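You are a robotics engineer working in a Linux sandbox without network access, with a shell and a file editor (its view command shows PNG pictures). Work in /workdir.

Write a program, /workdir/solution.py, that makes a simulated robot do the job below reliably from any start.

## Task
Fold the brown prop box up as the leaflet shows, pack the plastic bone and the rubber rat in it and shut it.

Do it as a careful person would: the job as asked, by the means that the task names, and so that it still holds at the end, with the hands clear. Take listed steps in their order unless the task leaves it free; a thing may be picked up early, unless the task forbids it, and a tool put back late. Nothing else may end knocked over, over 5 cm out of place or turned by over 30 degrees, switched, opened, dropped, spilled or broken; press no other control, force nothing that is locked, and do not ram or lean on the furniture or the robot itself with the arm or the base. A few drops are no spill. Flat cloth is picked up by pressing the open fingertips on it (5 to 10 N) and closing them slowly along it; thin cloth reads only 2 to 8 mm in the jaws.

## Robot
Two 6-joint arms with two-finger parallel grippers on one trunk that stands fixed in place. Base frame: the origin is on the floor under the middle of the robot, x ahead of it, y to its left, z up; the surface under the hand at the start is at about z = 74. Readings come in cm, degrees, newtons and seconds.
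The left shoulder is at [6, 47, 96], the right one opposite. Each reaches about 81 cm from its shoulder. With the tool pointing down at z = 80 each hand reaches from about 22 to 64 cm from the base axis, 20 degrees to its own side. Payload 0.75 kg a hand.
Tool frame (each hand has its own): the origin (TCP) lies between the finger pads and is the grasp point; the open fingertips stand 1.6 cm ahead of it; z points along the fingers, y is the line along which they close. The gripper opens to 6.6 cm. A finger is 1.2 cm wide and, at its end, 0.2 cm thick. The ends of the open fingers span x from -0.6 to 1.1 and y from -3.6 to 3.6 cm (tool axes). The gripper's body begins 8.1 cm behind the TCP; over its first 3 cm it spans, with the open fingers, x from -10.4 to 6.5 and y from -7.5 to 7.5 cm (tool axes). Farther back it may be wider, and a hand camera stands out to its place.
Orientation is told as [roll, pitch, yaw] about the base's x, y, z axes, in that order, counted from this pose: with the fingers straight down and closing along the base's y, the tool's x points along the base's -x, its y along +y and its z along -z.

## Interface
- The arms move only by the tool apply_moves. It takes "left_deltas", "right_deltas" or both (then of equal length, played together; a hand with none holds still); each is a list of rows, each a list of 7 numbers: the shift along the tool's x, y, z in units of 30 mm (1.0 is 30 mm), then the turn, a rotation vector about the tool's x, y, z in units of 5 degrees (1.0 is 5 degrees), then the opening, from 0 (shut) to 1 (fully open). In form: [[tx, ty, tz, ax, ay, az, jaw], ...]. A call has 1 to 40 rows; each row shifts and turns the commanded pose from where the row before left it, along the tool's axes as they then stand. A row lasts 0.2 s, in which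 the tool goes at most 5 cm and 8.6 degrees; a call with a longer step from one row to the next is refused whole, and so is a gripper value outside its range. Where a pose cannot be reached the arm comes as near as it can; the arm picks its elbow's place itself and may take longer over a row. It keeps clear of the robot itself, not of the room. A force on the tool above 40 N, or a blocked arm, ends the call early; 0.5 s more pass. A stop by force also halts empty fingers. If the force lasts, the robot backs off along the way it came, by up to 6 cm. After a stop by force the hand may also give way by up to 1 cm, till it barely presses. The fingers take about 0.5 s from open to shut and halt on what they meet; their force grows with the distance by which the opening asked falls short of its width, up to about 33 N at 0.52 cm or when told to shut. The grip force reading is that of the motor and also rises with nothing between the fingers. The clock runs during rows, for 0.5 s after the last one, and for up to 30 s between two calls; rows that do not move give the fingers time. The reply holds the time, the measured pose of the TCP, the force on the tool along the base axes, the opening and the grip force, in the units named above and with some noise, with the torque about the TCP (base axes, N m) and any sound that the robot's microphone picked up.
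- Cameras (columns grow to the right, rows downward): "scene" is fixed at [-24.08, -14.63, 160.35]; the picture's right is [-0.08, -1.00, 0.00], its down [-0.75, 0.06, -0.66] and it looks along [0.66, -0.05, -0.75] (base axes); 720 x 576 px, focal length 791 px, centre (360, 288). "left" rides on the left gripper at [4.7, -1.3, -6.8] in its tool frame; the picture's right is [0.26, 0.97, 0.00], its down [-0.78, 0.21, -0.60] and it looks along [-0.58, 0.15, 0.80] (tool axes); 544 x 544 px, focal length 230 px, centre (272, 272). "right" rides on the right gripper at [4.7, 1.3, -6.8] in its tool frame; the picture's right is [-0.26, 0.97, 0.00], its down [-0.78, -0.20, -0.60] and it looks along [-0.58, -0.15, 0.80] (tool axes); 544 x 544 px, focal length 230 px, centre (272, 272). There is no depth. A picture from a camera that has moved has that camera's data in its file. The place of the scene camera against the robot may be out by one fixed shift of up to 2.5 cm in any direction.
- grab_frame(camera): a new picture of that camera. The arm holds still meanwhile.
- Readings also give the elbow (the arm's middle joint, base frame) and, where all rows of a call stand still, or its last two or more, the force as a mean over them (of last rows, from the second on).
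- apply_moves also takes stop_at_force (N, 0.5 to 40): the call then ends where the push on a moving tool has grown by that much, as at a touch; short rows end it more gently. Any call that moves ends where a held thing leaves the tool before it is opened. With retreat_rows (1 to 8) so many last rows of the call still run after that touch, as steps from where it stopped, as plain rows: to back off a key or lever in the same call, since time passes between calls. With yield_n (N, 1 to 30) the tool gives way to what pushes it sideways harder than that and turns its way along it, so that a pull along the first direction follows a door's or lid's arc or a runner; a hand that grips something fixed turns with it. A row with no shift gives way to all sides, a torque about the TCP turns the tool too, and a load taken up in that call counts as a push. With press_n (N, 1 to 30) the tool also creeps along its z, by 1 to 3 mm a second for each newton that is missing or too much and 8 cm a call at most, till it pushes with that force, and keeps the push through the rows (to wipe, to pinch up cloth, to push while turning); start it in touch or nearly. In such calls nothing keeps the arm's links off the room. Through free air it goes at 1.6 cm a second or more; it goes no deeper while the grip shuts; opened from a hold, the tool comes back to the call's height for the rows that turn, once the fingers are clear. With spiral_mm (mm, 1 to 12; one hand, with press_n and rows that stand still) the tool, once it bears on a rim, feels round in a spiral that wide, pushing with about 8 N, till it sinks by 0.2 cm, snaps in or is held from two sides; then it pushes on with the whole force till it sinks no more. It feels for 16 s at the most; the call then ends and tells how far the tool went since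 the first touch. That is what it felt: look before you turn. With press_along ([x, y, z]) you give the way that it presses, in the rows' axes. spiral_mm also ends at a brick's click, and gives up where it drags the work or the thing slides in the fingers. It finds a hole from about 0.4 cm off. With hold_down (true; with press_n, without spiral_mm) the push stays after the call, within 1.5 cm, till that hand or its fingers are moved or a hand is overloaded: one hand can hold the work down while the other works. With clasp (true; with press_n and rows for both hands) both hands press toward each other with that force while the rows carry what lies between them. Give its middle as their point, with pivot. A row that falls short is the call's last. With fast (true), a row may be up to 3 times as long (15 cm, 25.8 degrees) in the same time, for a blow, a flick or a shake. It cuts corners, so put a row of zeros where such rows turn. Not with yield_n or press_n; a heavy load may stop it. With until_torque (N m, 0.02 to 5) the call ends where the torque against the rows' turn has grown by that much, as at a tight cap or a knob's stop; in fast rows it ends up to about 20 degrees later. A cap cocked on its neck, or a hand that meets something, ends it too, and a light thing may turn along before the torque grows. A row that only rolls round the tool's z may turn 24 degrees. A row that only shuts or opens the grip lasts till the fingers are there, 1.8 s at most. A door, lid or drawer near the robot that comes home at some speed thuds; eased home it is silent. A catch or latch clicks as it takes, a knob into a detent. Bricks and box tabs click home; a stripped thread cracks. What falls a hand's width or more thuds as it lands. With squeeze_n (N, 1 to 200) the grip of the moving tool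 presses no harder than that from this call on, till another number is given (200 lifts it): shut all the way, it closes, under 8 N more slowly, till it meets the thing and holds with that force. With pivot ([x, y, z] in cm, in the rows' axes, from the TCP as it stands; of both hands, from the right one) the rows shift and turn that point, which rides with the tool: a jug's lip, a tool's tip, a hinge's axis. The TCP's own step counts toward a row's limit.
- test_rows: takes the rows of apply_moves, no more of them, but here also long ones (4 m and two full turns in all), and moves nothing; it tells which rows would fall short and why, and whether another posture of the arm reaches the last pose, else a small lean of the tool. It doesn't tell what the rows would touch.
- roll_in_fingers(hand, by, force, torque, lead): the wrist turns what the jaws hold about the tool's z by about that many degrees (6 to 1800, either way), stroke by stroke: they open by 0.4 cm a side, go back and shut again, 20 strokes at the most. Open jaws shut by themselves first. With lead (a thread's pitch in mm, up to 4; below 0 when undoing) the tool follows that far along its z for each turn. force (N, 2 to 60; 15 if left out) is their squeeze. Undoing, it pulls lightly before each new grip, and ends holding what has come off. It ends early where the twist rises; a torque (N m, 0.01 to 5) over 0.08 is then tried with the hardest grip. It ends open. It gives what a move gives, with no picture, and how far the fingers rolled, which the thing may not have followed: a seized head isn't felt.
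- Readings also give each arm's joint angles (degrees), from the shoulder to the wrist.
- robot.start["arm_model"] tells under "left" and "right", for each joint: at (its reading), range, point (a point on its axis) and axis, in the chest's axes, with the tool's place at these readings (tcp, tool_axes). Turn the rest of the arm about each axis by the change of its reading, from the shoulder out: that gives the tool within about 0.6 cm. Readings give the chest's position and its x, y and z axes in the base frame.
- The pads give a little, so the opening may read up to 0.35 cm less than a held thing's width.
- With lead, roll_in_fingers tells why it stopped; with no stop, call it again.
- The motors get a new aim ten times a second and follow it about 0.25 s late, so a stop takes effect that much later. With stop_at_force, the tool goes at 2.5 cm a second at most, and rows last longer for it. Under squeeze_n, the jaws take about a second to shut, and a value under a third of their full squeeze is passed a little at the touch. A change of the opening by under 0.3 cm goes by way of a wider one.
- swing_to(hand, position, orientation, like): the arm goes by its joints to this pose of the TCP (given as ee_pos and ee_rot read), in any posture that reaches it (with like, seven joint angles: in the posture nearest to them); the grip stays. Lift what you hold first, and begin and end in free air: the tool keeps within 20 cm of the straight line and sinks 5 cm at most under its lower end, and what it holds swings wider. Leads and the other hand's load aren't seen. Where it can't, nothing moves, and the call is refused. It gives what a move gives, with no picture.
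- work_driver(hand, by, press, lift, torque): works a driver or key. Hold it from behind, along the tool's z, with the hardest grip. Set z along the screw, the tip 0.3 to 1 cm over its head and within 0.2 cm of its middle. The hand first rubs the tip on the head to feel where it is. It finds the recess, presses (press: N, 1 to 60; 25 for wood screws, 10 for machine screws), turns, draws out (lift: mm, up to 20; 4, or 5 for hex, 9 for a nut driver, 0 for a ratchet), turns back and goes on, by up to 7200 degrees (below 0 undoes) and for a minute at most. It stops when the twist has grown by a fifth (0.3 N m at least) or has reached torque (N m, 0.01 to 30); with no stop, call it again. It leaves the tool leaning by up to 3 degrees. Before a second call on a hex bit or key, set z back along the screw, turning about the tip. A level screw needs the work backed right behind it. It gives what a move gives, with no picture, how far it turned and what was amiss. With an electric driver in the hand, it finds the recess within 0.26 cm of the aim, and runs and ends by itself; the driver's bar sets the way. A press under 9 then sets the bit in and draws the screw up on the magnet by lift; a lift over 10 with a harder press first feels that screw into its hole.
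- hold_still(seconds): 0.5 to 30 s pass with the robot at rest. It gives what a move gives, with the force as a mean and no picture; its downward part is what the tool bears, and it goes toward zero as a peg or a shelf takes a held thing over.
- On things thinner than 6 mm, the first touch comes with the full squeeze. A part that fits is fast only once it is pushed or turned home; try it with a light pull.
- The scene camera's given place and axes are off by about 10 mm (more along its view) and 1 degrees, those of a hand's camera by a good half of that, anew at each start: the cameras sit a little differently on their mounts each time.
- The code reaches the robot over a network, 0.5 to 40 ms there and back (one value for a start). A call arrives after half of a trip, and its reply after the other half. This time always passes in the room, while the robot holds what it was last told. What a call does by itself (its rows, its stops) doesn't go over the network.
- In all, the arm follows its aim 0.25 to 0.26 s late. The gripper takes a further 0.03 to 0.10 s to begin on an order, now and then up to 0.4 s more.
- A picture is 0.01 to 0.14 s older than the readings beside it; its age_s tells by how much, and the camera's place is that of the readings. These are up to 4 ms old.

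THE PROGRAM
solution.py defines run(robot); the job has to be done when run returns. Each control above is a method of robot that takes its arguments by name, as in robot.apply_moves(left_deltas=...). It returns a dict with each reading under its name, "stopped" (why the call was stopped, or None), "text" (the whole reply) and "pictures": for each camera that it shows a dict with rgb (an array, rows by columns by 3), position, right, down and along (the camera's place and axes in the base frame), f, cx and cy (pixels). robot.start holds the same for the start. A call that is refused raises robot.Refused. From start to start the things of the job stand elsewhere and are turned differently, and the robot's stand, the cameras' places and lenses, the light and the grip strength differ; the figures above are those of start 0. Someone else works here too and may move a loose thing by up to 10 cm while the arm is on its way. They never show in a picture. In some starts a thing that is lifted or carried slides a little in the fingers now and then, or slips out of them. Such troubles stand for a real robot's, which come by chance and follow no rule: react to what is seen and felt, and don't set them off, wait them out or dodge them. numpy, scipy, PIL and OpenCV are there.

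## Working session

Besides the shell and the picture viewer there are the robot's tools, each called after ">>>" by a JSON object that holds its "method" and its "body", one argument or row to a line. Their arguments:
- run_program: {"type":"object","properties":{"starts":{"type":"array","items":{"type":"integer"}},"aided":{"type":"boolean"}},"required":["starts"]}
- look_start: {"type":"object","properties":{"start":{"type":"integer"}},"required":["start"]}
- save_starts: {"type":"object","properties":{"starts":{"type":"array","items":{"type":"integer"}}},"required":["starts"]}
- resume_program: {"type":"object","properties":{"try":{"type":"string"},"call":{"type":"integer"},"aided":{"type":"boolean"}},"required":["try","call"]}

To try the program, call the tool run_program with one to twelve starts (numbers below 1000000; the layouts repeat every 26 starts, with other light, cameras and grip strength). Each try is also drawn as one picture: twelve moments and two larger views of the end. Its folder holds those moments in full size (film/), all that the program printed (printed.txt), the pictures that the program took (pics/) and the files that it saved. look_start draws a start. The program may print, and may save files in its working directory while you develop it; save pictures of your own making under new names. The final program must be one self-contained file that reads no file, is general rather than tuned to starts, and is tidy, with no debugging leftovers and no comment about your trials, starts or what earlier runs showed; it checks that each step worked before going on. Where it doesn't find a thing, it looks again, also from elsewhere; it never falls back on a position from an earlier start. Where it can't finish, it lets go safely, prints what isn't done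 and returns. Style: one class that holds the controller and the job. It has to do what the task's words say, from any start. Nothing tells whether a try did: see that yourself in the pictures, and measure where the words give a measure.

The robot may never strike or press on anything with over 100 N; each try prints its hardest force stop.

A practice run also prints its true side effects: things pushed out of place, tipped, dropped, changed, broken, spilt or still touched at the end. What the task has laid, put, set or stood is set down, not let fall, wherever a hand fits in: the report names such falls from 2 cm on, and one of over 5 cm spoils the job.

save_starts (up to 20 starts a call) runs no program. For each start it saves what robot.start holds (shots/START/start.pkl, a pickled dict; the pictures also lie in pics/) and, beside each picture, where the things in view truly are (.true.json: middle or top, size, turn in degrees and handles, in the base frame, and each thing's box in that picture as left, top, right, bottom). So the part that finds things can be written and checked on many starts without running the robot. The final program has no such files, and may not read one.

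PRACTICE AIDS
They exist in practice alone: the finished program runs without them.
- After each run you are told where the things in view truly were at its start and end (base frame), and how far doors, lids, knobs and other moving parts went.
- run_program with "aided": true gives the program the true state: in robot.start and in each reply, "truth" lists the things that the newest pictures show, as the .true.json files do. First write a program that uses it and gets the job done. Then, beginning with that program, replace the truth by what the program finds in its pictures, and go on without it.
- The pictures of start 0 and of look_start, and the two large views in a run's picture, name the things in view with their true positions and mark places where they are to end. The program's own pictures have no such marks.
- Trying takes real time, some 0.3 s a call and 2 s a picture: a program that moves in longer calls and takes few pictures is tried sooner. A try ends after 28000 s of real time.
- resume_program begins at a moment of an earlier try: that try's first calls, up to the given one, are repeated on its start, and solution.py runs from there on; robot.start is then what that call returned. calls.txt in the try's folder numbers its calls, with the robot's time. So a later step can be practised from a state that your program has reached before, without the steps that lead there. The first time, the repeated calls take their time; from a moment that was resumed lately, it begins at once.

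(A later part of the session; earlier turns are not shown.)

```bash
cd /workdir; cat dev/lib2.py dev/ctl2.py dev/ops.py
```

```text
def V(v,d=1): return '('+','.join(f'{x+0:.{d}f}' for x in np.round(v,d)+0.)+')'
KJ=A(1.4,4.2,5,.8,1.2,.17); FR=A(.15,1.14,.4,.15,.28,.17)
def grav(h,q):
    p,R,ax,pt=fk(h,q); up=unit(pt[2]-pt[1]); n=np.cross
    return sum(m*.0981*ax[1]@n(c-pt[1],[0,0,-1]) for m,c in [(0.8,pt[1]+up*21),(0.32,(pt[2]+pt[3])/2),(0.41,pt[3]-ax[3]*4),(0.72,p-R[:,2]*11.5)])
class Way:
    def __init__(s,p,R=None,F=(0,0,0),jaw=None,pt=None,n=None): s.p,s.R,s.F,s.jaw,s.pt,s.n=A(*p),R,A(*F),jaw,pt,n
class Ctl(Cal):
    def __init__(s,robot):
        super().__init__(robot)
        s.sg={h:np.zeros(6) for h in SG}; s.F={h:np.zeros(3) for h in SG}; s.pt={h:TIP for h in SG}; s.rec=[]; s.cap=39; s.low=1
    def aimed(s,h,q,sg,F):
        p,R,ax,pt=fk(h,q); g=grav(h,q)-6.5
        fr=FR+[0,.1*g,0,0,0,0]
        if F.any():
            F0=np.linalg.solve(np.hstack([np.cross(ax,(p-pt)/100),ax]),sg*fr*KJ)[:3]
            ks=np.arange(1,.6,-.04); nn=np.linalg.norm(F0+ks[:,None]*F,axis=1); k=ks[np.argmax(nn<max(s.cap,nn.min()+1.5))]; F=F*k; s.low=min(s.low,k)
        return q+sg*fr-[0,.39+.22*g,.05,0,0,0]+np.cross(ax,(p+R@s.pt[h]-pt)/100)@F/KJ
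    def row(s,h,q,sg,F,jaw):
        p,R=fk(h,s.aimed(h,q,sg,F))[:2]; p0,Ra=s.cmd[h]; d=Ra.T@(p-p0); w=VR(Ra.T@R)
        k=min(1,4.8/max(np.linalg.norm(d),1e-9),8.4/max(np.linalg.norm(w),1e-9)); d,w=d*k,w*k
        s.cmd[h]=(p0+Ra@d,Ra@RV(w))
        return [float(x) for x in (*d/3,*w/5,jaw)]
    def play(s,seq,learn=.5,tag='',pre=True,**kw):
        """seq: hand -> list of (q,F,jaw), equal lengths"""
        rows={h:[] for h in seq}
        for i in range(len(next(iter(seq.values())))):
            new={h:np.clip(s.sg[h]+(seq[h][i][0]-s.q[h])/.03,-1,1) for h in seq}
            if pre and any((abs(new[h]-s.sg[h])*FR).max()>.6 for h in seq):
                for h in seq: rows[h].append(s.row(h,s.q[h],new[h],s.F[h],s.jaw[h]))
            for h in seq:
                s.q[h],s.F[h],s.jaw[h]=seq[h][i]; s.sg[h]=new[h]
                rows[h].append(s.row(h,s.q[h],s.sg[h],s.F[h],s.jaw[h]))
        for h in seq: rows[h].append(s.row(h,s.q[h],s.sg[h],s.F[h],s.jaw[h]))
        for i in range(0,len(rows[h]),40):
            r=s.r.apply_moves(**{h+'_deltas':rows[h][i:i+40] for h in seq},**kw); s.last=r; s.note(r); s.calls+=1
            if r['stopped']: break
        extra=[l for l in r['text'].split('\n') if l.split(':')[0].replace('left_','').replace('right_','') not in STD and 'allow a turn' not in l and 'stops so far' not in l]
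        out=''
        for h in seq:
            p,R=s.meas(h); pd,Rd=fk(h,s.q[h])[:2]; o,F=s.E.box()
            e=p+R@s.pt[h]-pd-Rd@s.pt[h]
            out+=f" {h[0]} {V(s.where(h,s.pt[h]))} e{V(F.T@e)} F{V(F.T@r[h+'_force'],0)} w{r[h+'_grip_width']:.1f}"
            s.rec.append(dict(h=h,qc=ik(h,*s.cmd[h],s.q[h]),qm=readq(h,r),qd=s.q[h],sg=s.sg[h],F=r[h+'_force'],T=r[h+'_torque'],Fd=s.F[h],stop=r['stopped'],n=s.calls))
            if r['stopped'] or 'out of reach' in r['text']:
                s.cmd[h]=(p,R); s.q[h]=readq(h,r); s.F[h]=np.zeros(3); s.sg[h]=np.zeros(6)
            elif learn and (learn>.6 or not s.F[h].any()):
                s.cmd[h]=(s.cmd[h][0]+learn*(p-pd),RV(learn*VR(R@Rd.T))@s.cmd[h][1])
        extra=' '.join(extra).replace('stopped: ','').replace('the force on the tool passed its limit','F').replace(' hand','').replace('out of reach, approached as far as the arm can','OUT').split('(the readings')[0].split('; the commanded')[0]
        if tag!='-': s.say(f"#{s.calls} {tag}{out} |",s.angles(),extra[:90])
        elif extra: s.say(f"  !{s.calls}{out}",extra[:90])
        return r
    def solve(s,h,pb,Rb,pt,near):
        o,F=s.E.box(); R=F@Rb; p=o+F@A(*pb)-R@pt; x=s.E.x[s.E.sl(h)]; pm,Rm=p,R; q=near
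        for i in range(3):
            q=ik(h,pm,Rm,near)
            if margin(q)<2: s.save(); raise RuntimeError(f'no reach {h} {pb} {q}')
            if i==2: return q
            pt_,Rt=arm_true(h,q,x); pm=pm+p-pt_; Rm=R@Rt.T@Rm
    def planned(s,h):
        o,F=s.E.box(); p,R=arm_true(h,s.q[h],s.E.x[s.E.sl(h)]); return F.T@(p+R@s.pt[h]-o),F.T@R
    def mv(s,step=2,turn=5,**kw):
        plans={h:kw.pop(h) for h in SG if h in kw}; plans={h:(v if isinstance(v,list) else [v]) for h,v in plans.items()}
        seq={h:[] for h in plans}; Fb=s.E.box()[1]; cur={}
        for h in plans:
            if plans[h][0].pt is not None: s.pt[h]=plans[h][0].pt
            cur[h]=(*s.planned(h),s.F[h],s.jaw[h],s.q[h])
        for ws in zip(*plans.values()):
            n=1
            for h,w in zip(plans,ws):
                if w.R is None: w.R=cur[h][1]
                if w.jaw is None: w.jaw=cur[h][3]
                n=max(n,w.n or 1,np.linalg.norm(w.p-cur[h][0])/step,np.linalg.norm(VR(w.R@cur[h][1].T))/turn,np.linalg.norm(Fb@w.F-cur[h][2])/4)
            n=int(np.ceil(n-1e-3))
            for h,w in zip(plans,ws):
                p,R,F,j,q=cur[h]; rv=VR(w.R@R.T)
                for t in np.arange(1,n+1)/n:
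                    q=s.solve(h,p+(w.p-p)*t,RV(rv*t)@R,s.pt[h],q); seq[h].append((q,F+(Fb@w.F-F)*t,j+(w.jaw-j)*t))
                cur[h]=(w.p,w.R,Fb@w.F,w.jaw,q)
        return s.play(seq,**kw)
    def swing(s,jaw=None,**kw):
        qs={h:kw.pop(h) for h in SG if h in kw}
        for h,w in qs.items():
            if isinstance(w,Way):
                if w.pt is not None: s.pt[h]=w.pt
                if w.jaw is not None: s.jaw[h]=w.jaw
                qs[h]=s.solve(h,w.p,w.R,s.pt[h],None)
        n=int(max(max(abs(q-s.q[h]).max()/6,np.linalg.norm(fk(h,q)[0]-fk(h,s.q[h])[0])/3.5,np.linalg.norm(VR(fk(h,q)[1].T@fk(h,s.q[h])[1]))/6.5) for h,q in qs.items()))+1
        return s.play({h:[(s.q[h]+(q-s.q[h])*t,np.zeros(3),s.jaw[h] if jaw is None else jaw) for t in np.arange(1,n+1)/n] for h,q in qs.items()},pre=False,**kw)
    def travel(s,h,p,R,jaw=None): return s.swing(jaw=jaw,**{h:ik(h,p,R)})
    def ang(s,n): return s.T.get(n,{'now':0})['now']
    def wd(s,h): return s.last[h+'_grip_width']
    def shift(s):
        o,F=s.E.box(); return F.T@(A(*s.T['brown prop box']['centre'])-o)
    def angles(s,all=False):
        b=s.T['brown prop box']; o,F=s.E.box(); old=s.__dict__.setdefault('shown',{}); ch={n:t['now'] for n,t in s.T.items() if 'now' in t and abs(t['now']-(0 if all else old.get(n,0)))>2.5}; old.update(ch)
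        return ' '.join(f"{''.join(w[0] for w in n.split())}={a:.0f}" for n,a in ch.items())+f" B{V((F.T@(A(*b['centre'])-o))[:2])}{(b['yaw']-s.E.x[-1])%360-180:.0f}"+(f" t{b['tilt']}" if b['tilt'] else '')
    def save(s): pickle.dump(s.log,open('log.pkl','wb')); pickle.dump(s.rec,open('rec.pkl','wb'))
    def wait(s,t): s.last=s.r.hold_still(seconds=t); s.calls+=1; s.note(s.last); s.say(f'#{s.calls} wait',t,s.angles())
    def sync(s):
        t=s.T['brown prop box']; s.E.x[-3:-1]=t['centre'][:2]; d=(t['yaw']-s.E.x[-1])%360-180; s.E.x[-1]+=d if abs(d)>.9 else 0
    def store(s): pickle.dump({k:getattr(s,k) for k in 'E cmd q jaw T calls sg F pt'.split()}|dict(E=(s.E.x,s.E.P)),open(f'state{s.calls}.pkl','wb'))
    def load(s,f):
        d=pickle.load(open(f,'rb')); T={**d['T'],**s.T}; E=Est([0,0],0); E.x,E.P=d['E']; s.__dict__.update(d); s.E=E; s.T=T
PARK={'left':A(27,24,101),'right':A(28,-42,102)}
def begin(robot,n=5):
    b=Ctl(robot); b.start_est()
    for h,oth in (('left','right'),('right','left')):
        b.travel(oth,PARK[oth],rot([0,0,0])); b.calibrate(h,n)
    b.travel('right',PARK['right'],rot([0,0,0])); b.pic('scene'); b.store(); b.say('BEGIN')
    return b
import re
def row(s,h,q,sg,F,jaw):
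    p,R=fk(h,s.aimed(h,q,sg,F)+s.bias[h])[:2]; p0,Ra=s.cmd[h]; d=Ra.T@(p-p0); w=VR(Ra.T@R)
    k=min(1,4.8/max(np.linalg.norm(d),1e-9),8.4/max(np.linalg.norm(w),1e-9)); d,w=d*k,w*k
    s.cmd[h]=(p0+Ra@d,Ra@RV(w))
    return [float(x) for x in (*d/3,*w/5,jaw)]
def play(s,seq,learn=.5,tag='',pre=True,retry=2,**kw):
    s.__dict__.setdefault('bias',{h:np.zeros(6) for h in SG}); s.__dict__.setdefault('bvar',{h:np.ones(6) for h in SG}); done=0; note=''
    for attempt in range(retry+1):
        rows={h:[] for h in seq}; idx=[]; m0={h:readq(h,s.last) for h in seq}
        at={h:s.q[h] if np.linalg.norm(s.F[h])>5 else m0[h] for h in seq}; run={h:np.zeros(6) for h in seq}
        def add():
            for h in seq: rows[h].append(s.row(h,s.q[h],s.sg[h],s.F[h],s.jaw[h]))
            idx.append(i)
        for i in range(done,len(next(iter(seq.values())))):
            flip=False
            for h in seq:
                d=seq[h][i][0]-at[h]; go=(d*s.sg[h]>0)|(abs(d)>.12); new=np.where(go,np.sign(d),s.sg[h])
                run[h]=np.where(new==s.sg[h],run[h],0)+go*abs(d); at[h]=np.where(go,seq[h][i][0],at[h]); flip|=(abs(new-s.sg[h])*FR).max()>.9; s.sg[h]=new
            if pre and flip: add()
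            for h in seq: s.q[h],s.F[h],s.jaw[h]=seq[h][i]
            add()
        add()
        for k in range(0,len(idx),40):
            r=s.r.apply_moves(**{h+'_deltas':rows[h][k:k+40] for h in seq},**kw); s.last=r; s.note(r); s.calls+=1
            if r['stopped']: break
        for h in seq: s.rec.append(dict(h=h,qc=ik(h,*s.cmd[h],s.q[h]),qm=readq(h,r),qd=s.q[h],sg=s.sg[h],F=r[h+'_force'],T=r[h+'_torque'],Fd=s.F[h],stop=r['stopped'],n=s.calls,bias=s.bias[h]))
        if not r['stopped']: break
        m=re.search(r'row (\d+)',r['stopped']); done=idx[min(len(idx)-1,k+(int(m.group(1))-1 if m else 0))]; note+=f"[stop {done} {r['stopped'][-60:] if 'force on' not in r['stopped'] else ''}]"
        for h in SG:
            s.cmd[h]=s.meas(h); s.bias[h]=np.zeros(6); s.bvar[h]=np.ones(6)
            if h in seq: s.bias[h]=np.clip(1.25*(seq[h][done][0]-(seq[h][done-1][0] if done else m0[h])),-FR,FR); s.q[h]=readq(h,r); s.sg[h]=np.zeros(6); s.F[h]=np.zeros(3)
            elif s.F[h].any():
                s.last=s.r.apply_moves(**{h+'_deltas':[s.row(h,s.q[h],s.sg[h],s.F[h]*t,s.jaw[h]) for t in(.3,.6,.8,1,1)]}); s.calls+=1; note+=f"rehold{s.last[h+'_force'][2]:.0f}"
    extra=[l for l in r['text'].split('\n') if l.split(':')[0].replace('left_','').replace('right_','') not in STD and 'allow a turn' not in l and 'stops so far' not in l and 'stopped' not in l]
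    out=''
    for h in seq:
        p,R=s.meas(h); pd,Rd=fk(h,s.q[h])[:2]; o,F=s.E.box()
        e=p+R@s.pt[h]-pd-Rd@s.pt[h]
        out+=f" {h[0]} {V(s.where(h,s.pt[h]))} e{V(F.T@e)} F{V(F.T@r[h+'_force'],0)} w{r[h+'_grip_width']:.1f}"
        if 'out of reach' in r['text']: s.cmd[h]=(p,R); s.q[h]=readq(h,r); s.F[h]=np.zeros(3); s.sg[h]=np.zeros(6)
        elif not r['stopped'] and np.linalg.norm(s.F[h])<8 and r[h+'_grip_force']<8+30*(r[h+'_grip_width']<.1) and (learn or s.F[h].any()):
            noise=A(.15,.17,.3,.6,.3,.8)**2+(A(1.2,.5,.3,1,.8,.5)**2 if s.F[h].any() else 0); v=s.bvar[h]+.03*noise; k=v/(v+noise)*(run[h]>.7)
            s.bias[h]=s.bias[h]+k*np.clip(s.q[h]-readq(h,r),-2,2); s.bvar[h]=v*(1-k)+.01
    extra=note+' '.join(extra).replace(' hand','').replace('out of reach, approached as far as the arm can','OUT').split('(the readings')[0].split('; the commanded')[0]
    if tag!='-': s.say(f"#{s.calls} {tag}{out} |",s.angles(),extra[:90])
    elif extra: s.say(f"  !{s.calls}{out}",extra[:90])
    return r
Ctl.play=play; Ctl.row=row
def store(s): pickle.dump({k:getattr(s,k) for k in 'E cmd q jaw T calls sg F pt bias bvar'.split()}|dict(E=(s.E.x,s.E.P)),open(f'state{s.calls}.pkl','wb'))
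Ctl.store=store
BODY=np.array([(-10.4,2.5,-10.2),(-10.4,-2.5,-10.2),(6.5,2,-7),(6.5,-2,-7),(2,7.5,-8.1),(-2,7.5,-8.1),(2,-7.5,-8.1),(-2,-7.5,-8.1)])
UP=A(0,0,1); CORNER=A(1.1,0,1.7)
class Flap:
    def __init__(s,b,h,hinge,u,t,L,lam=22,cs=1):
        s.b,s.h,s.h0,s.u,s.t,s.L,s.lam,s.cs=b,h,A(*hinge,0),A(*u,0),A(*t,0),L,lam,cs
    def R(s,phi):
        f=np.radians(phi); c=s.u*np.cos(f)+UP*np.sin(f); l=np.radians(s.lam)
        z=(s.u*np.sin(f)-UP*np.cos(f))*np.cos(l)+s.t*np.sin(l); R=aim(z,c)
        return (R if s.cs*R[:,0]@s.t<0 else aim(z,-c)),c
    def way(s,ui,z,phi,w,cmd=None,F=0,n=None):
        R,c=s.R(phi)
        return Way(s.h0+s.u*ui+UP*z+c*w/2,R,F=(0,0,-F),jaw=np.clip((w if cmd is None else cmd)/6.59,0,1),pt=CORNER if s.cs>0 else A(-.6,0,1.7),n=n)
    def width(s,ui,phi,al):
        a,f=np.radians([al,phi]); return (s.L*np.cos(a)-ui)*np.cos(f)+(s.L*np.sin(a)-.15)*np.sin(f)
    def stroke(s,ui,al0,phi0,phi1,F,bite):
        a=np.radians(al0); r0=A(s.L*np.cos(a)-ui,s.L*np.sin(a)-.15); f=np.radians(phi0); hgt=r0@[-np.sin(f),np.cos(f)]
        out=[]
        for phi in np.r_[phi0+3,np.linspace(phi0+7,phi1,int((phi1-phi0-7)/5)+2)]:
            al=np.arange(0,120,.5); f=np.radians(phi); hh=-(s.L*np.cos(np.radians(al))-ui)*np.sin(f)+(s.L*np.sin(np.radians(al))-.15)*np.cos(f)
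            al=al[np.argmin(abs(hh-hgt)+(al>phi+80))]; w=s.width(ui,phi,al); out.append(s.way(ui,.3,phi,w,w-bite,F))
        return out,al,w
    def fold(s,sq=6,F=9,top=40,ui=-.55):
        b,h=s.b,s.h; mv=lambda w,**k:b.mv(**{h:w},**k); w0=s.L-ui; W=min(6.55,w0+1.3)
        b.swing(**{h:s.way(ui-.25,7,-4.5,W)}); mv(s.way(ui-.25,1.5,-4.5,W))
        mv([s.way(ui-.25,.4,-4.5,W,F=3,n=3),s.way(ui-.25,.4,-4.5,w0,F=3,n=3)],tag='touch')
        ui2=ui-.25
        mv([s.way(ui2,.3,-2.7,w0,F=F,n=2),s.way(ui2,.3,-2.7,w0,w0-.6,F,n=1),s.way(ui2,.3,-2.7,w0,w0-.6,F,n=3)],squeeze_n=sq,tag='bite')
        s.h0=s.h0+s.u*(ui2-ui)
        al=0; phi0=-2.7
        for k in range(2):
            ws,al,w=s.stroke(ui,al,phi0,top,F,.6); mv(ws,tag=f'stroke{k} a{al:.0f} w{w:.1f}')
            al-=21; w=s.width(ui,0,al); phi0=0
            mv([s.way(ui,.3,top,W,F=F,n=3),s.way(ui,.3,0,W,F=F)],tag='back')
            if k==0: mv([s.way(ui,.3,0,w,w-.6,F,n=4),s.way(ui,.3,0,w,w-.6,F,n=3)],tag=f'rebite w{w:.1f}')
        mv([s.way(ui,.3,0,w,F=F,n=4),s.way(ui,.3,8,w/2,F=F/2,n=4),s.way(-.15,.5,0,.3,0,n=4),s.way(-.15,.5,0,.3,0,n=3)],squeeze_n=12,tag='pinch')
    def bend(s,phi,hold=0):
        b,h=s.b,s.h; mv=lambda w,**k:b.mv(**{h:w},**k)
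        P=lambda f,w=.3,c=0,n=None:s.way(-.35*np.sin(np.radians(f))-w/2*np.cos(np.radians(f)),.15+.35*np.cos(np.radians(f))-w/2*np.sin(np.radians(f)),f,w,c,n=n)
        mv([P(0,n=5),P(0,n=2),P(phi/2),P(phi),P(phi,n=2)],learn=0,tag=f'bend{phi}')
        if hold: b.wait(hold)
        f=max(0,phi-20); mv([P(f),s.way(-2,1.5,0,4,n=5),s.way(-2,1.5,0,4,n=2)],learn=0,tag='let go')
    def leave(s): s.b.mv(**{s.h:s.way(-2,8,0,4)})
def begin_right(robot,n=6):
    b=Ctl(robot); b.start_est()
    b.travel('left',PARK['left'],rot([0,0,0])); b.calibrate('right',n)
    b.travel('right',PARK['right'],rot([0,0,0])); b.pic('scene'); b.store(); b.say('BEGIN')
    return b
def score(b,h,ways):
    o,F=b.E.box(); m=99; near=None
    for w in ways:
        R=F@w.R; q=ik(h,o+F@w.p-R@(TIP if w.pt is None else w.pt),R,near)
        if q is None: return -99
        near=q; m=min(m,margin(q),q[4]-15,(q[2]-52)*.7); B=o+F@w.p+(BODY-(TIP if w.pt is None else w.pt))@R.T
        m=min(m,6*np.maximum(B[:,0]-19,B[:,2]-86).min(),6*(B[:,2]-75).min())
    return m
def best_flap(b,h,hg,u,t,L,ss,lams):
    c=[Flap(b,h,A(*hg)+A(*t)*s,u,A(*t)*sg,L,lam,cs) for s in ss for sg in (1,-1) for lam in lams for cs in (1,-1)]
    sc=[score(b,h,[f.way(-.6,.3,p,6.5) for p in range(-5,41,9)]+[f.way(-2,8,0,4)]) for f in c]; f=c[int(np.argmax(sc))]
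    b.say('FLAP',hg,f.h0,f.t,f.lam,f.cs,round(max(sc))); return f
```

```bash
cd /workdir; cat dev/ops3.py dev/ops4.py dev/ops5.py dev/ops6.py dev/e15.py
```

```text
def cs_(a): a=np.radians(a); return A(np.cos(a),np.sin(a))
def M(b,h,w,**k): return b.mv(**{h:w},**{'tag':'-',**k})
def st(b,h): k,b.low=b.low,1; return f"F{V(b.E.box()[1].T@b.last[h+'_force'],0)}g{b.last[h+'_grip_force']:.0f}"+(f'k{k:.1f}' if k<1 else '')
def rest(b,t): b.last=b.r.hold_still(seconds=t); b.note(b.last); b.calls+=1
def gap(f,ui,phi,al,L=None):
    """opening at which the outer finger touches the panel"""
    c=cs_(phi); up=cs_(phi+90); P=np.linspace(0,L or f.L,50)[:,None]*cs_(al)+.15*cs_(al-90)-[ui,.1]
    ok=P@up>min(0,(P@up).max()-.01); return (P[ok]@(c-.06*up)).max()
def over(f,ui,z=9,W=6.59):
    f.b.sync(); f.b.swing(**{f.h:f.way(ui,z,0,W)},tag='-'); f.b.pic(f.h); f.b.sync()
def seat(f,ui,al,W,F):
    M(f.b,f.h,[f.way(ui,f.L*cs_(al)[1]+1.5,1,W),f.way(ui,1.2,1,W)]); M(f.b,f.h,[f.way(ui,.2,1,W,F=3,n=3),f.way(ui,.2,0 if al>12 else -2.3,W,F=F,n=4)])
def lift(f,name,ui=-.8,sq=10,F=20,top=42,turn=3.5,goal=27,to=130,hold=0,tries=5):
    """friction strokes, then the jaws close on the panel"""
    b,h=f.b,f.h; out=f'lift {name}'
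    for k in range(tries):
        b.sync(); al=b.ang(name); p0=0 if al>12 else -2.3; w0=f.width(ui,p0,al); W=min(6.59,w0+.9); c=w0-1.6
        seat(f,ui,al,W,F)
        M(b,h,[f.way(ui,.2,p0,w0,w0,F,n=3),f.way(ui,.2,p0,w0,c,F,n=1),f.way(ui,.2,p0,w0,c,F,n=5)],squeeze_n=sq,step=9); w1=b.wd(h)
        M(b,h,[f.way(ui,.2,p0+3,w0,c,F,n=3),f.way(ui,.2,top,w0-.3,c,F*.8)],turn=turn); a=b.ang(name); w=b.wd(h)
        out+=f' [{al:.0f} w{w1-w0:.1f},{w-w0:.1f} {a:.0f} d{b.shift()@f.u:.1f}{st(b,h)}]'
        if al>goal and a>top+22: break
        M(b,h,[f.way(ui,.2,top,w,F=F*.8,n=1),f.way(ui,.2,top,W,F=F*.8,n=4),f.way(ui,.2,top/2,W,F=F/2),f.way(ui,1.2,top/2,W,n=3),f.way(ui,4,0,W)],learn=0)
    else: b.say(out); return False
    As=np.linspace(a,to,10); P=lambda a,phi=top,k=1,F=F*.8:f.way(ui,.2,phi,max(.3,gap(f,ui,phi,a)),max(0,gap(f,ui,phi,a)-.3*k),F)
    M(b,h,[P(x) for x in As],squeeze_n=30,learn=0); out+=f' shut {b.ang(name):.0f} d{b.shift()@f.u:.1f}{st(b,h)}'
    if hold: rest(b,hold)
    r=.6*(b.ang(name)-14); W=gap(f,ui,0,r)+1.2
    M(b,h,[P(x,np.interp(x,[r,95,to],[0,5,top]),0) for x in np.linspace(to,r,12)]+[f.way(ui,.2,0,W,F=F/2,n=3)],learn=0); M(b,h,[f.way(ui,1,0,W,n=3),f.way(ui,7,0,W)])
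    b.say(f'#{b.calls}',out,'->',b.angles()); return True
def fold(f,name,ui,table,F=18,sq=30,hold=0,marks=2):
    """table: (panel angle, roll, force)"""
    b,h=f.b,f.h; b.sync(); a0=b.ang(name); W=min(6.59,gap(f,ui,0,a0)+1)
    seat(f,ui,a0,W,F)
    T=np.array([(a0,0,F)]+[t for t in table if t[0]>a0+4]); out=f'fold {name} {ui:.1f} {a0}:'
    def P(a,k=1):
        phi=np.interp(a,T[:,0],T[:,1]); w=min(6.59,gap(f,ui,phi,a)); return f.way(ui,.2,phi,w,max(0,w-.2*k),np.interp(a,T[:,0],T[:,2])*(1 if k else .8))
    As=np.linspace(a0,T[-1,0],int((T[-1,0]-a0)/5)+2)
    for part in np.array_split(As,marks):
        r=M(b,h,[P(a) for a in part],squeeze_n=sq,learn=0); out+=f" {part[-1]:.0f}:{b.ang(name):.0f}{st(b,h)}d{b.shift()@f.u:.1f}z{b.where(h,f.way(0,0,0,0).pt)[2]-P(part[-1]).p[2]:.1f}"
        if r['stopped']: break
    if hold: rest(b,hold)
    M(b,h,[P(a,0) for a in As[::-2] if .6*(b.ang(name)-14)-3<a<=part[-1]]+[f.way(ui,.2,0,W,F=F/2,n=3)],learn=0); M(b,h,[f.way(ui,1,0,W,n=3),f.way(ui,7,0,W)])
    b.say(f'#{b.calls}',out,'->',b.angles())
SWEEP=np.array([(-50,34,10,0,6.55),(-15,45,9.5,-1.5,6.5),(15,53,8,-4,6.5),(45,67,7,-8,6.45),(75,85,8,-15,5.5),(105,104,9,-25,4.2),(125,112,10,-27,3),(140,123,12,-27,2.05),(150,128,13,-27,1.5)])
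def ear_ways(sx,sy,flip):
    S=A(sx,sy,1); p=S*[8.15-2.2,8.33-4.33,0]
    def way(a,z=.2,F=0,n=None):
        az,roll,ln,w=[np.interp(a,SWEEP[:,0],SWEEP[:,i]) for i in range(1,5)]
        c,l,up=(RZ(az)@RY(-roll)@RX(ln)).T*S
        return Way(p+UP*(z+.6*abs(l[2]))+c*w/2,aim(-up,c*flip),F=(0,0,-F),jaw=w/6.59,pt=A(.25,0,1.65),n=n)
    return way
def sweep(b,h,sx,sy,name,F=14,end=140,hold=0):
    b.sync(); As=np.r_[-50,np.arange(-15,end,7.5),end]
    sc,w=max([(score(b,h,[w(-50,8)]+[w(a) for a in As[::3]]),w) for fl in(1,-1) for w in [ear_ways(sx,sy,fl)]],key=lambda x:x[0])
    b.swing(**{h:w(-50,9)},tag='-'); b.pic(h); b.sync(); out=f'sweep {name} {sc:.0f}'
    M(b,h,[w(-50,6),w(-50,1.2)]); M(b,h,[w(-50,F=3,n=3),w(-50,F=F,n=3)])
    for part in np.array_split(As,3):
        M(b,h,[w(a,F=F) for a in part],squeeze_n=25,learn=0); out+=f" {part[-1]:.0f}:{b.ang(name):.0f}{st(b,h)}{b.angles().split(' B')[1]}"
    if hold: rest(b,hold)
    M(b,h,[w(a,F=F*.7) for a in As[::-2] if a>60],learn=0); M(b,h,[w(60,1,n=4),w(60,8)])
    b.say(f'#{b.calls}',out,'->',b.ang(name),b.angles())
def shove(b,h,p,d,F=7):
    """drag the blank by a fingertip at p (box frame) by d (base frame)"""
    b.sync(); o,Fb=b.E.box(); p=A(*p,0); d=Fb.T@A(*d,0); c=[]
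    for az in range(0,360,30):
        for tilt in(8,20,32):
            v=Fb.T@unit([*(o+Fb@p-shoulder(h))[:2],0]); R=aim(v*np.sin(np.radians(tilt))-UP*np.cos(np.radians(tilt)),A(*cs_(az),0))
            W=lambda q,z,F=0,n=None,R=R:Way(q+UP*z,R,F=(0,0,-F),jaw=0,pt=A(.25+.8*np.sign(R[2,0]*-1)*(abs(R[2,0])>.05),0,1.68),n=n)
            c.append((min(15,score(b,h,[W(p,8),W(p,0),W(p+d,0),W(p+d,8)]))-tilt*.1-abs(R[2,0])*5,W))
    sc,W=max(c,key=lambda x:x[0]); b.swing(**{h:W(p,8)},tag='-'); M(b,h,W(p,1.2)); M(b,h,[W(p,.2,3,3),W(p,.2,F,2),W(p+d,.2,F)],step=1.2); M(b,h,[W(p+d,1,n=3),W(p+d,8)])
    b.say(f'#{b.calls} shove {V(p)} {V(d)} {sc:.0f}',b.angles()); b.sync()
def place(b,x,y,p=(0,0)): shove(b,'right',p,A(x,y)-b.T['brown prop box']['centre'][:2])
def grid(n):
    P=np.array(PANELS[n][3]); G=np.mgrid[P[:,0].min():P[:,0].max():.15,P[:,1].min():P[:,1].max():.15].reshape(2,-1).T
    G=G[[cv2.pointPolygonTest(P.astype(np.float32),tuple(map(float,g)),False)>=0 for g in G]]
    G=np.vstack([G]+[np.linspace(P[i-1],P[i],60) for i in range(len(P))]); return np.vstack([np.c_[G,0*G[:,0]+z] for z in(-.15,.15)])
GRID={n:grid(n) for n in PANELS}
def cloud(names,ang):
    T=panel_frames(ang); return np.vstack([GRID[n]@T[n][0].T+T[n][1] for n in names])
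def touch(P,c,up,pts):
    Q=(pts-P)@np.array([np.cross(up,c),c,up]).T; out=np.maximum(-Q[:,2],abs(Q[:,0])-.6-.39*Q[:,2]).clip(0,None)
    return (Q[:,1]-.07*Q[:,2]-4*out).max()
def ear_way(sx,sy,nm,rho,th,flip,lam,D,roll=4.5):
    S=A(sx,sy,1); P=A(8.15,8.33,0)+rho*A(*cs_(90+th),0); D=np.array(D)
    def way(e,z=.2,F=0,n=None,extra=0):
        az=e+np.interp(e,D[:,0],D[:,1]); w=5
        for i in range(2):
            c,lf,up=(RZ(az)@RY(-max(roll,np.degrees(.25/max(w,2))))@RX(-lam)).T*S
            w=touch(S*P+UP*(.3+.6*abs(lf[2])),c,up,cloud([nm],{nm:e,nm.split()[0]+' side':88}))
        w=np.clip(w+extra,0,6.59)
        return Way(S*P+UP*(z+.6*abs(lf[2]))+c*w/2,aim(-up,c*flip),F=(0,0,-F),jaw=w/6.59,pt=A(.25,0,1.65),n=n)
    return way
STG=[dict(rho=4.8,th=80,D=[(0,25),(70,8)],lam=(0,10,-10,20)),dict(rho=4.6,th=152,D=[(33,22),(60,32),(100,25),(145,5)],lam=(20,10,27))]
def ear(b,h,sx,sy,F=9,hold=5,stg=STG,ends=(74,148),marks=3):
    b.sync(); nm='left' if sx>0 else 'right'; name=f"{nm} {'front' if sy>0 else 'back'} ear"; e0=b.ang(name); X=3
    plans=[]
    for fl in(1,-1):
        p=[]
        for g,(a,c) in zip(stg,((0,ends[0]),(33,ends[1]))):
            p.append(max([(min(10,score(b,h,[w(a,6,extra=X)]+[w(x) for x in np.linspace(a,c,5)]))-i*.5,w) for i,lam in enumerate(g['lam']) for w in [ear_way(sx,sy,name,g['rho'],g['th'],fl,lam,g['D'])]],key=lambda x:x[0]))
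        plans.append((min(x[0] for x in p),[x[1] for x in p]))
    sc,ws=max(plans,key=lambda x:x[0]); w=ws[0]
    b.swing(**{h:w(e0,9,extra=X)},tag='-'); b.pic(h); b.sync(); out=f'ear {name} {sc:.0f}'
    M(b,h,[w(e0,6,extra=X),w(e0,1.2,extra=X)])
    for w,e1 in zip(ws,ends):
        e0=b.ang(name); out+=f' | {e0:.0f}'
        M(b,h,[w(e0,1.2,extra=X),w(e0,F=3,n=3,extra=X),w(e0,F=F,n=3,extra=X)])
        for part in np.array_split(np.linspace(e0,e1,int((e1-e0)/6)),marks):
            M(b,h,[w(a,F=F) for a in part],squeeze_n=15,learn=0); out+=f" {part[-1]:.0f}:{b.ang(name):.0f}/{b.ang(nm+' side'):.0f}{st(b,h)[-7:].split(')')[-1]}{b.angles().split(' B')[1]}"
        if hold and e1>100: rest(b,hold)
        r=.6*(e1-14)-4
        M(b,h,[w(a,F=F*.7) for a in np.linspace(e1,r,5)]+[w(r,F=F/2,extra=1,n=2),w(r,1.2,n=3,extra=1)],learn=0); b.sync()
    M(b,h,w(r,8,extra=1))
    b.say(f'#{b.calls}',out,'->',b.ang(name),b.angles())
_ang=Ctl.ang
Ctl.ang=lambda s,n:_ang(s,'wall top')+_ang(s,'inner wall') if n=='roll' else _ang(s,n)
def curl(b,fold2=True):
    f=best_flap(b,'right',(0,13.9),(0,1),(1,0),4.92,(0,),(0,6)); over(f,-1)
    if not lift(f,'roll',ui=-1.1,sq=9,F=18,hold=5,goal=17): return False
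    if fold2: fold(f,'roll',max(-4.3,4.9*cs_(b.ang('roll'))[0]-5.9),[(85,5,12),(100,25,12),(120,36,14),(140,36,14),(153,32,14)],F=12,hold=5,marks=3)
SPH=np.array([(0,y,-9.8,2.2) for y in(-5.8,-3,0,3,5.8)]+[(-9,0,-13,3.3),(-4.5,0,-13,2.5),(4.9,0,-8.4,2.1),(0,0,-14,3.8),(0,0,-20,4.5),(0,0,-5,2.6)])
def sph(w): return w.p+(SPH[:,:3]-(TIP if w.pt is None else w.pt))@w.R.T
def apart(w,ws): return min((np.linalg.norm(sph(w)[:,None]-sph(x),axis=2)-SPH[:,3]-SPH[:,3:]).min() for x in ws)
def stretch(b,h,ws):
    o,F=b.E.box(); return max(np.linalg.norm(o+F@sph(w)[9]-shoulder(h)) for w in ws)
def holder(b,h,p,others,tilts=(8,15,22),zc=6):
    p=A(*p); c=[]
    for tilt in tilts:
      for az in range(0,360,30):
        v=A(*cs_(az),0)
        for yaw in range(0,360,30):
            R=aim(v*np.sin(np.radians(tilt))-UP*np.cos(np.radians(tilt)),A(*cs_(yaw),0))
            W=lambda z,F=(0,0,0),n=None,d=(0,0,0),R=R:Way(p+UP*z+d,R,F=F,jaw=0,pt=A(.25-.6*np.clip(R[2,0]*8,-1,1),0,1.68),n=n)
            m=min(3,apart(W(0),others),(sph(W(0))[:-1,2]-SPH[:-1,3]).min()-zc+1,(53-stretch(b,h,[W(0)]))/2)
            c.append((m-tilt*.01,W))
    c=sorted(c,key=lambda x:-x[0])[:60]; m,W=max([(min(m,score(b,h,[W(9),W(0)])/4),W) for m,W in c],key=lambda x:x[0]); b.say('holder',round(m,1)); return W
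def hold(b,h,W,F):
    b.swing(**{h:W(11)},tag='-'); M(b,h,W(1.2)); M(b,h,[W(.2,(0,0,-3),3),W(.2,(0,0,-F),4)],tag='hold')
def unhold(b,h,W): M(b,h,[W(.2,n=4),W(1.5,n=3),W(11)])
def roll(b,k=.9,FH=22,ph=50,X0=0):
    b.sync(); h='left'; t0=b.ang('roll')
    def mk(fl,lam):
        def way(y,z,phi,w=6.59,cmd=None,F=(0,0),n=None):
            c=A(0,-cs_(phi)[0],cs_(phi)[1]); up=A(0,cs_(phi)[1],cs_(phi)[0]); l=lam*np.interp(phi,[15,ph],[1,.2]); up=up*cs_(l)[0]-A(cs_(l)[1],0,0)
            return Way(A(X0,y,z)+c*w/2,aim(-up,c*fl),F=(0,*F),jaw=np.clip((w if cmd is None else cmd)/6.59,0,1),pt=A(.25,0,1.65),n=n)
        return way
    KEY=lambda w:[w(21,5,ph),w(15,.3,ph),w(8.8,3,ph),w(8.8,2,0,1),w(8.8,9,0,3)]
    sc,w=max([(min(8,score(b,h,KEY(w)),2*(55-stretch(b,h,KEY(w))))-lam*.1-3*(w(9,2,0).R[0,0]<0),w) for fl in(1,-1) for lam in(0,8,16,24) for w in[mk(fl,lam)]],key=lambda x:x[0])
    W=holder(b,'right',(0,-3,0),KEY(w)); hold(b,'right',W,FH); b.sync()
    def on(f,a,**kw):
        p=A(8.67,.15)+a*cs_(f)+.15*cs_(f-90); Mo=k*min(f,14+.4*(f-14)); return w(p[0],max(p[1],.25),ph,F=Mo/a*cs_(f+90)+[-2*(f<30),0],**kw)
    b.swing(left=w(21,9,ph),tag=f'roll {sc:.0f}'); b.pic(h); b.sync()
    M(b,h,[w(21,5,ph),w(16.5,1,ph)]); M(b,h,[w(15.5,.2,ph,F=(0,-3),n=3),w(14,.2,ph,F=(-1,-3),n=3),w(13.4,.25,ph,F=(-3,0),n=3)],tag='plough')
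    for fs in((10,20,30),(45,60),(75,85,92)): M(b,h,[on(f,np.interp(f,[0,30,90],[4.6,4,3.6]),n=2) for f in fs],tag=f'f{fs[-1]}')
    d=b.shift(); out=[]
    def vee(t,z,l,sq=0):
        T=panel_frames({'front wall':90,'wall top':t/2,'inner wall':t/2})['inner wall']; q=(T[0]@[0,14.24+l,-.15]+T[1])[1:]-[8.82,z]
        phi=max(0,np.degrees(np.arctan2(q[1],-q[0]))); ww=min(6.59,np.hypot(*q) if phi>0 else -q[0])
        return w(8.82+d[1],z,phi,ww,ww-sq,F=(-k*np.interp(t,[100,150],[11,4]),-np.interp(t,[100,150],[0,4])),n=2)
    M(b,h,[vee(t,3.4,3.2) for t in(t0-5,t0+10,100,110)],squeeze_n=33,tag='vee110')
    M(b,h,[vee(t,np.interp(t,[110,150],[3.4,2.2]),3.2) for t in(120,130,140,150)],tag='vee150')
    M(b,h,[vee(t,2.2,3.2,s) for t,s in((160,.1),(170,.2),(180,.5),(180,1),(180,1))],tag='vee180')
    rest(b,3)
    M(b,h,[w(8.82+d[1],2.2,0,1,0,n=3),w(9.6+d[1],2.2,0,3,n=4),w(9.6+d[1],9,0,3)],tag='open'); b.swing(left=w(14,14,20,3),tag='-'); unhold(b,'right',W); b.say(b.angles(True))

def wing(b,name,hg,u,L,top=172,hold=6):
    f=best_flap(b,'right',hg,u,(u[1],u[0]),L,(0,),(0,8,16)); over(f,-1)
    if not lift(f,name,ui=-.8,sq=8,F=16,hold=0,goal=22): return False
    fold(f,name,max(-4.3,L*cs_(b.ang(name))[0]-5.9),[(85,8,12),(100,26,12),(125,36,12),(150,35,12),(top,24,12)],F=12,hold=hold,marks=2)
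def wings(b):
    wing(b,'left lid wing',(7.7,-23.3),(1,0),3.98,166); wing(b,'lid flap',(0,-29.7),(0,-1),3.95,174,10); wing(b,'right lid wing',(-7.7,-23.3),(-1,0),3.98,166)
def inward(b,h,p):
    o,F=b.E.box(); return -F.T@unit([*(o+F@p-shoulder(h))[:2],0])
def seat(f,ui,al,W,F,p0=None):
    p0=-np.degrees(.22/max(3,f.width(ui,0,al)))*(al<12) if p0 is None else p0
    w=lambda z,k=0,**kw:(lambda y:(setattr(y,'p',y.p-k*inward(f.b,f.h,y.p)),y)[1])(f.way(ui,z,p0,W,**kw))
    M(f.b,f.h,[w(f.L*cs_(al)[1]+1.5,.3),w(1.2,.3),w(.2,F=3,n=3),w(.2,F=F,n=4)])
def stroke(f,name,sq=10,F=18,top=42,to=None,hold=4,clear=.65,deep=-2.4):
    b,h=f.b,f.h; b.sync(); al=b.ang(name); ui=max(deep,f.L*cs_(al)[0]+clear+.2*(al<8)-6.59)
    w0=f.width(ui,0,al); p0=-np.degrees(.22/w0)*(al<12); w0=f.width(ui,p0,al); W=min(6.59,w0+1)
    seat(f,ui,al,W,F,p0)
    M(b,h,[f.way(ui,.2,p0,w0,w0,F,n=3),f.way(ui,.2,p0,w0,w0-1.2,F,n=1),f.way(ui,.2,p0,w0,w0-1.2,F,n=5)],squeeze_n=sq,step=9); w1=b.wd(h)
    h0=f.L*cs_(al)[1]; ws=[]
    for phi in np.r_[p0+2,p0+4,np.linspace(p0+7,top,11)]:
        a=phi+np.degrees(np.arcsin(min(.95,(h0-ui*cs_(phi)[1])/f.L))); w=f.width(ui,phi,a); ws.append(f.way(ui,.2,phi,w,max(0,w-1.2),F*np.interp(phi,[10,top],[1,.8]),n=1))
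    M(b,h,ws); a1=b.ang(name); out=f'[{al:.0f} ui{ui:.1f} w{w1-w0:.1f},{b.wd(h)-w:.1f} {a1:.0f}/{a:.0f} d{b.shift()@f.u:.1f}{st(b,h)}'
    P=lambda a,phi=top,k=1,F=F*.8:f.way(ui,.2,phi,np.clip(gap(f,ui,phi,a),.3,6.59),max(0,gap(f,ui,phi,a)-.3*k),F)
    if to and a>top+42:
        M(b,h,[P(x) for x in np.linspace(a,to,8)],squeeze_n=22,learn=0); out+=f' shut {b.ang(name):.0f} d{b.shift()@f.u:.1f}{st(b,h)}'; a=to
    if hold: rest(b,hold)
    r=.55*(a-25); W=min(6.59,gap(f,ui,0,r)+1.2)
    if a>90: ws=[P(x,np.interp(x,[r,90,a],[0,5,top]),-1) for x in np.linspace(a,r,12)]
    else: ws=[f.way(ui,.2,top,w,F=F*.8,n=1),f.way(ui,.2,top,W,F=F*.8,n=4),f.way(ui,.2,top/2,W,F=F/2)]
    M(b,h,ws+[f.way(ui,.2,top/2*(a<=90),W,F=F/2,n=2),f.way(ui,1.2,top/2*(a<=90),W,n=3),f.way(ui,6,0,W)],learn=0)
    b.say(f'#{b.calls}',name,out,'] ->',b.angles())
TAB=[(85,5,12),(100,25,12),(120,36,14),(140,36,14),(153,32,14)]
def crease(f,name,goal,T=TAB,n=8,**kw):
    b=f.b; over(f,-1)
    for k in range(n):
        a=b.ang(name)
        if a>=goal: return True
        if a<55: stroke(f,name,to=min(125,goal*1.67+14),**kw)
        else: fold(f,name,max(-4.3,f.L*cs_(a)[0]-5.8),T,F=12,hold=6,marks=2)
def curl(b): crease(best_flap(b,'right',(0,13.9),(0,1),(1,0),4.92,(0,),(12,17)),'roll',72,sq=11,F=20)
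def wing(b,name,hg,u,L,top,goal): crease(best_flap(b,'right',hg,u,(u[1],u[0]),L,(0,),(12,18)),name,goal,[(85,8,12),(100,26,12),(125,36,12),(150,35,12),(top,24,12)],sq=11,F=20,n=6)
def wings(b):
    wing(b,'left lid wing',(7.7,-23.3),(1,0),3.98,160,80); wing(b,'lid flap',(0,-29.7),(0,-1),3.95,174,95); wing(b,'right lid wing',(-7.7,-23.3),(-1,0),3.98,160,80)
def wall(b,sx,nm,v):
    h='right'; lam=10; nm+=' side'; F=[20,16,23,13][v]
    f=best_flap(b,h,(sx*8.15,0),(sx,0),(0,1),4.9,(0,),(lam,)); over(f,-1)
    if not lift(f,nm,sq=[10,9,11,8][v],F=F,hold=5,ui=[-.8,-1.2,-1.2,-.8][v]): return False
    T=[(85,5,14),(100,25,14),(120,36,16),(140,36,18),(153,32,20)]
    for k in range(2):
        if b.ang(nm)<86: fold(f,nm,max(-4.8,4.9*cs_(b.ang(nm))[0]-5.9),T,F=14,hold=8,marks=3)
    return b.ang(nm)>80
def run(robot):
    b=begin_right(robot); v=variant()%4
    try:
        place(b,42,-21)
        ok=[wall(b,1,'left',v),wall(b,-1,'right',v)]; b.pic('scene'); b.store()
        for sx,nm,o in ((1,'left',ok[0]),(-1,'right',ok[1])):
            if o:
                for sy,n in((-1,'back'),(1,'front')): sweep(b,'right',sx,sy,f'{nm} {n} ear',hold=4,F=[14,10,14,7][v])
    except RuntimeError as e: b.say(e)
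    b.travel('right',PARK['right'],rot([0,0,0])); b.pic('scene'); b.store(); b.save()
```

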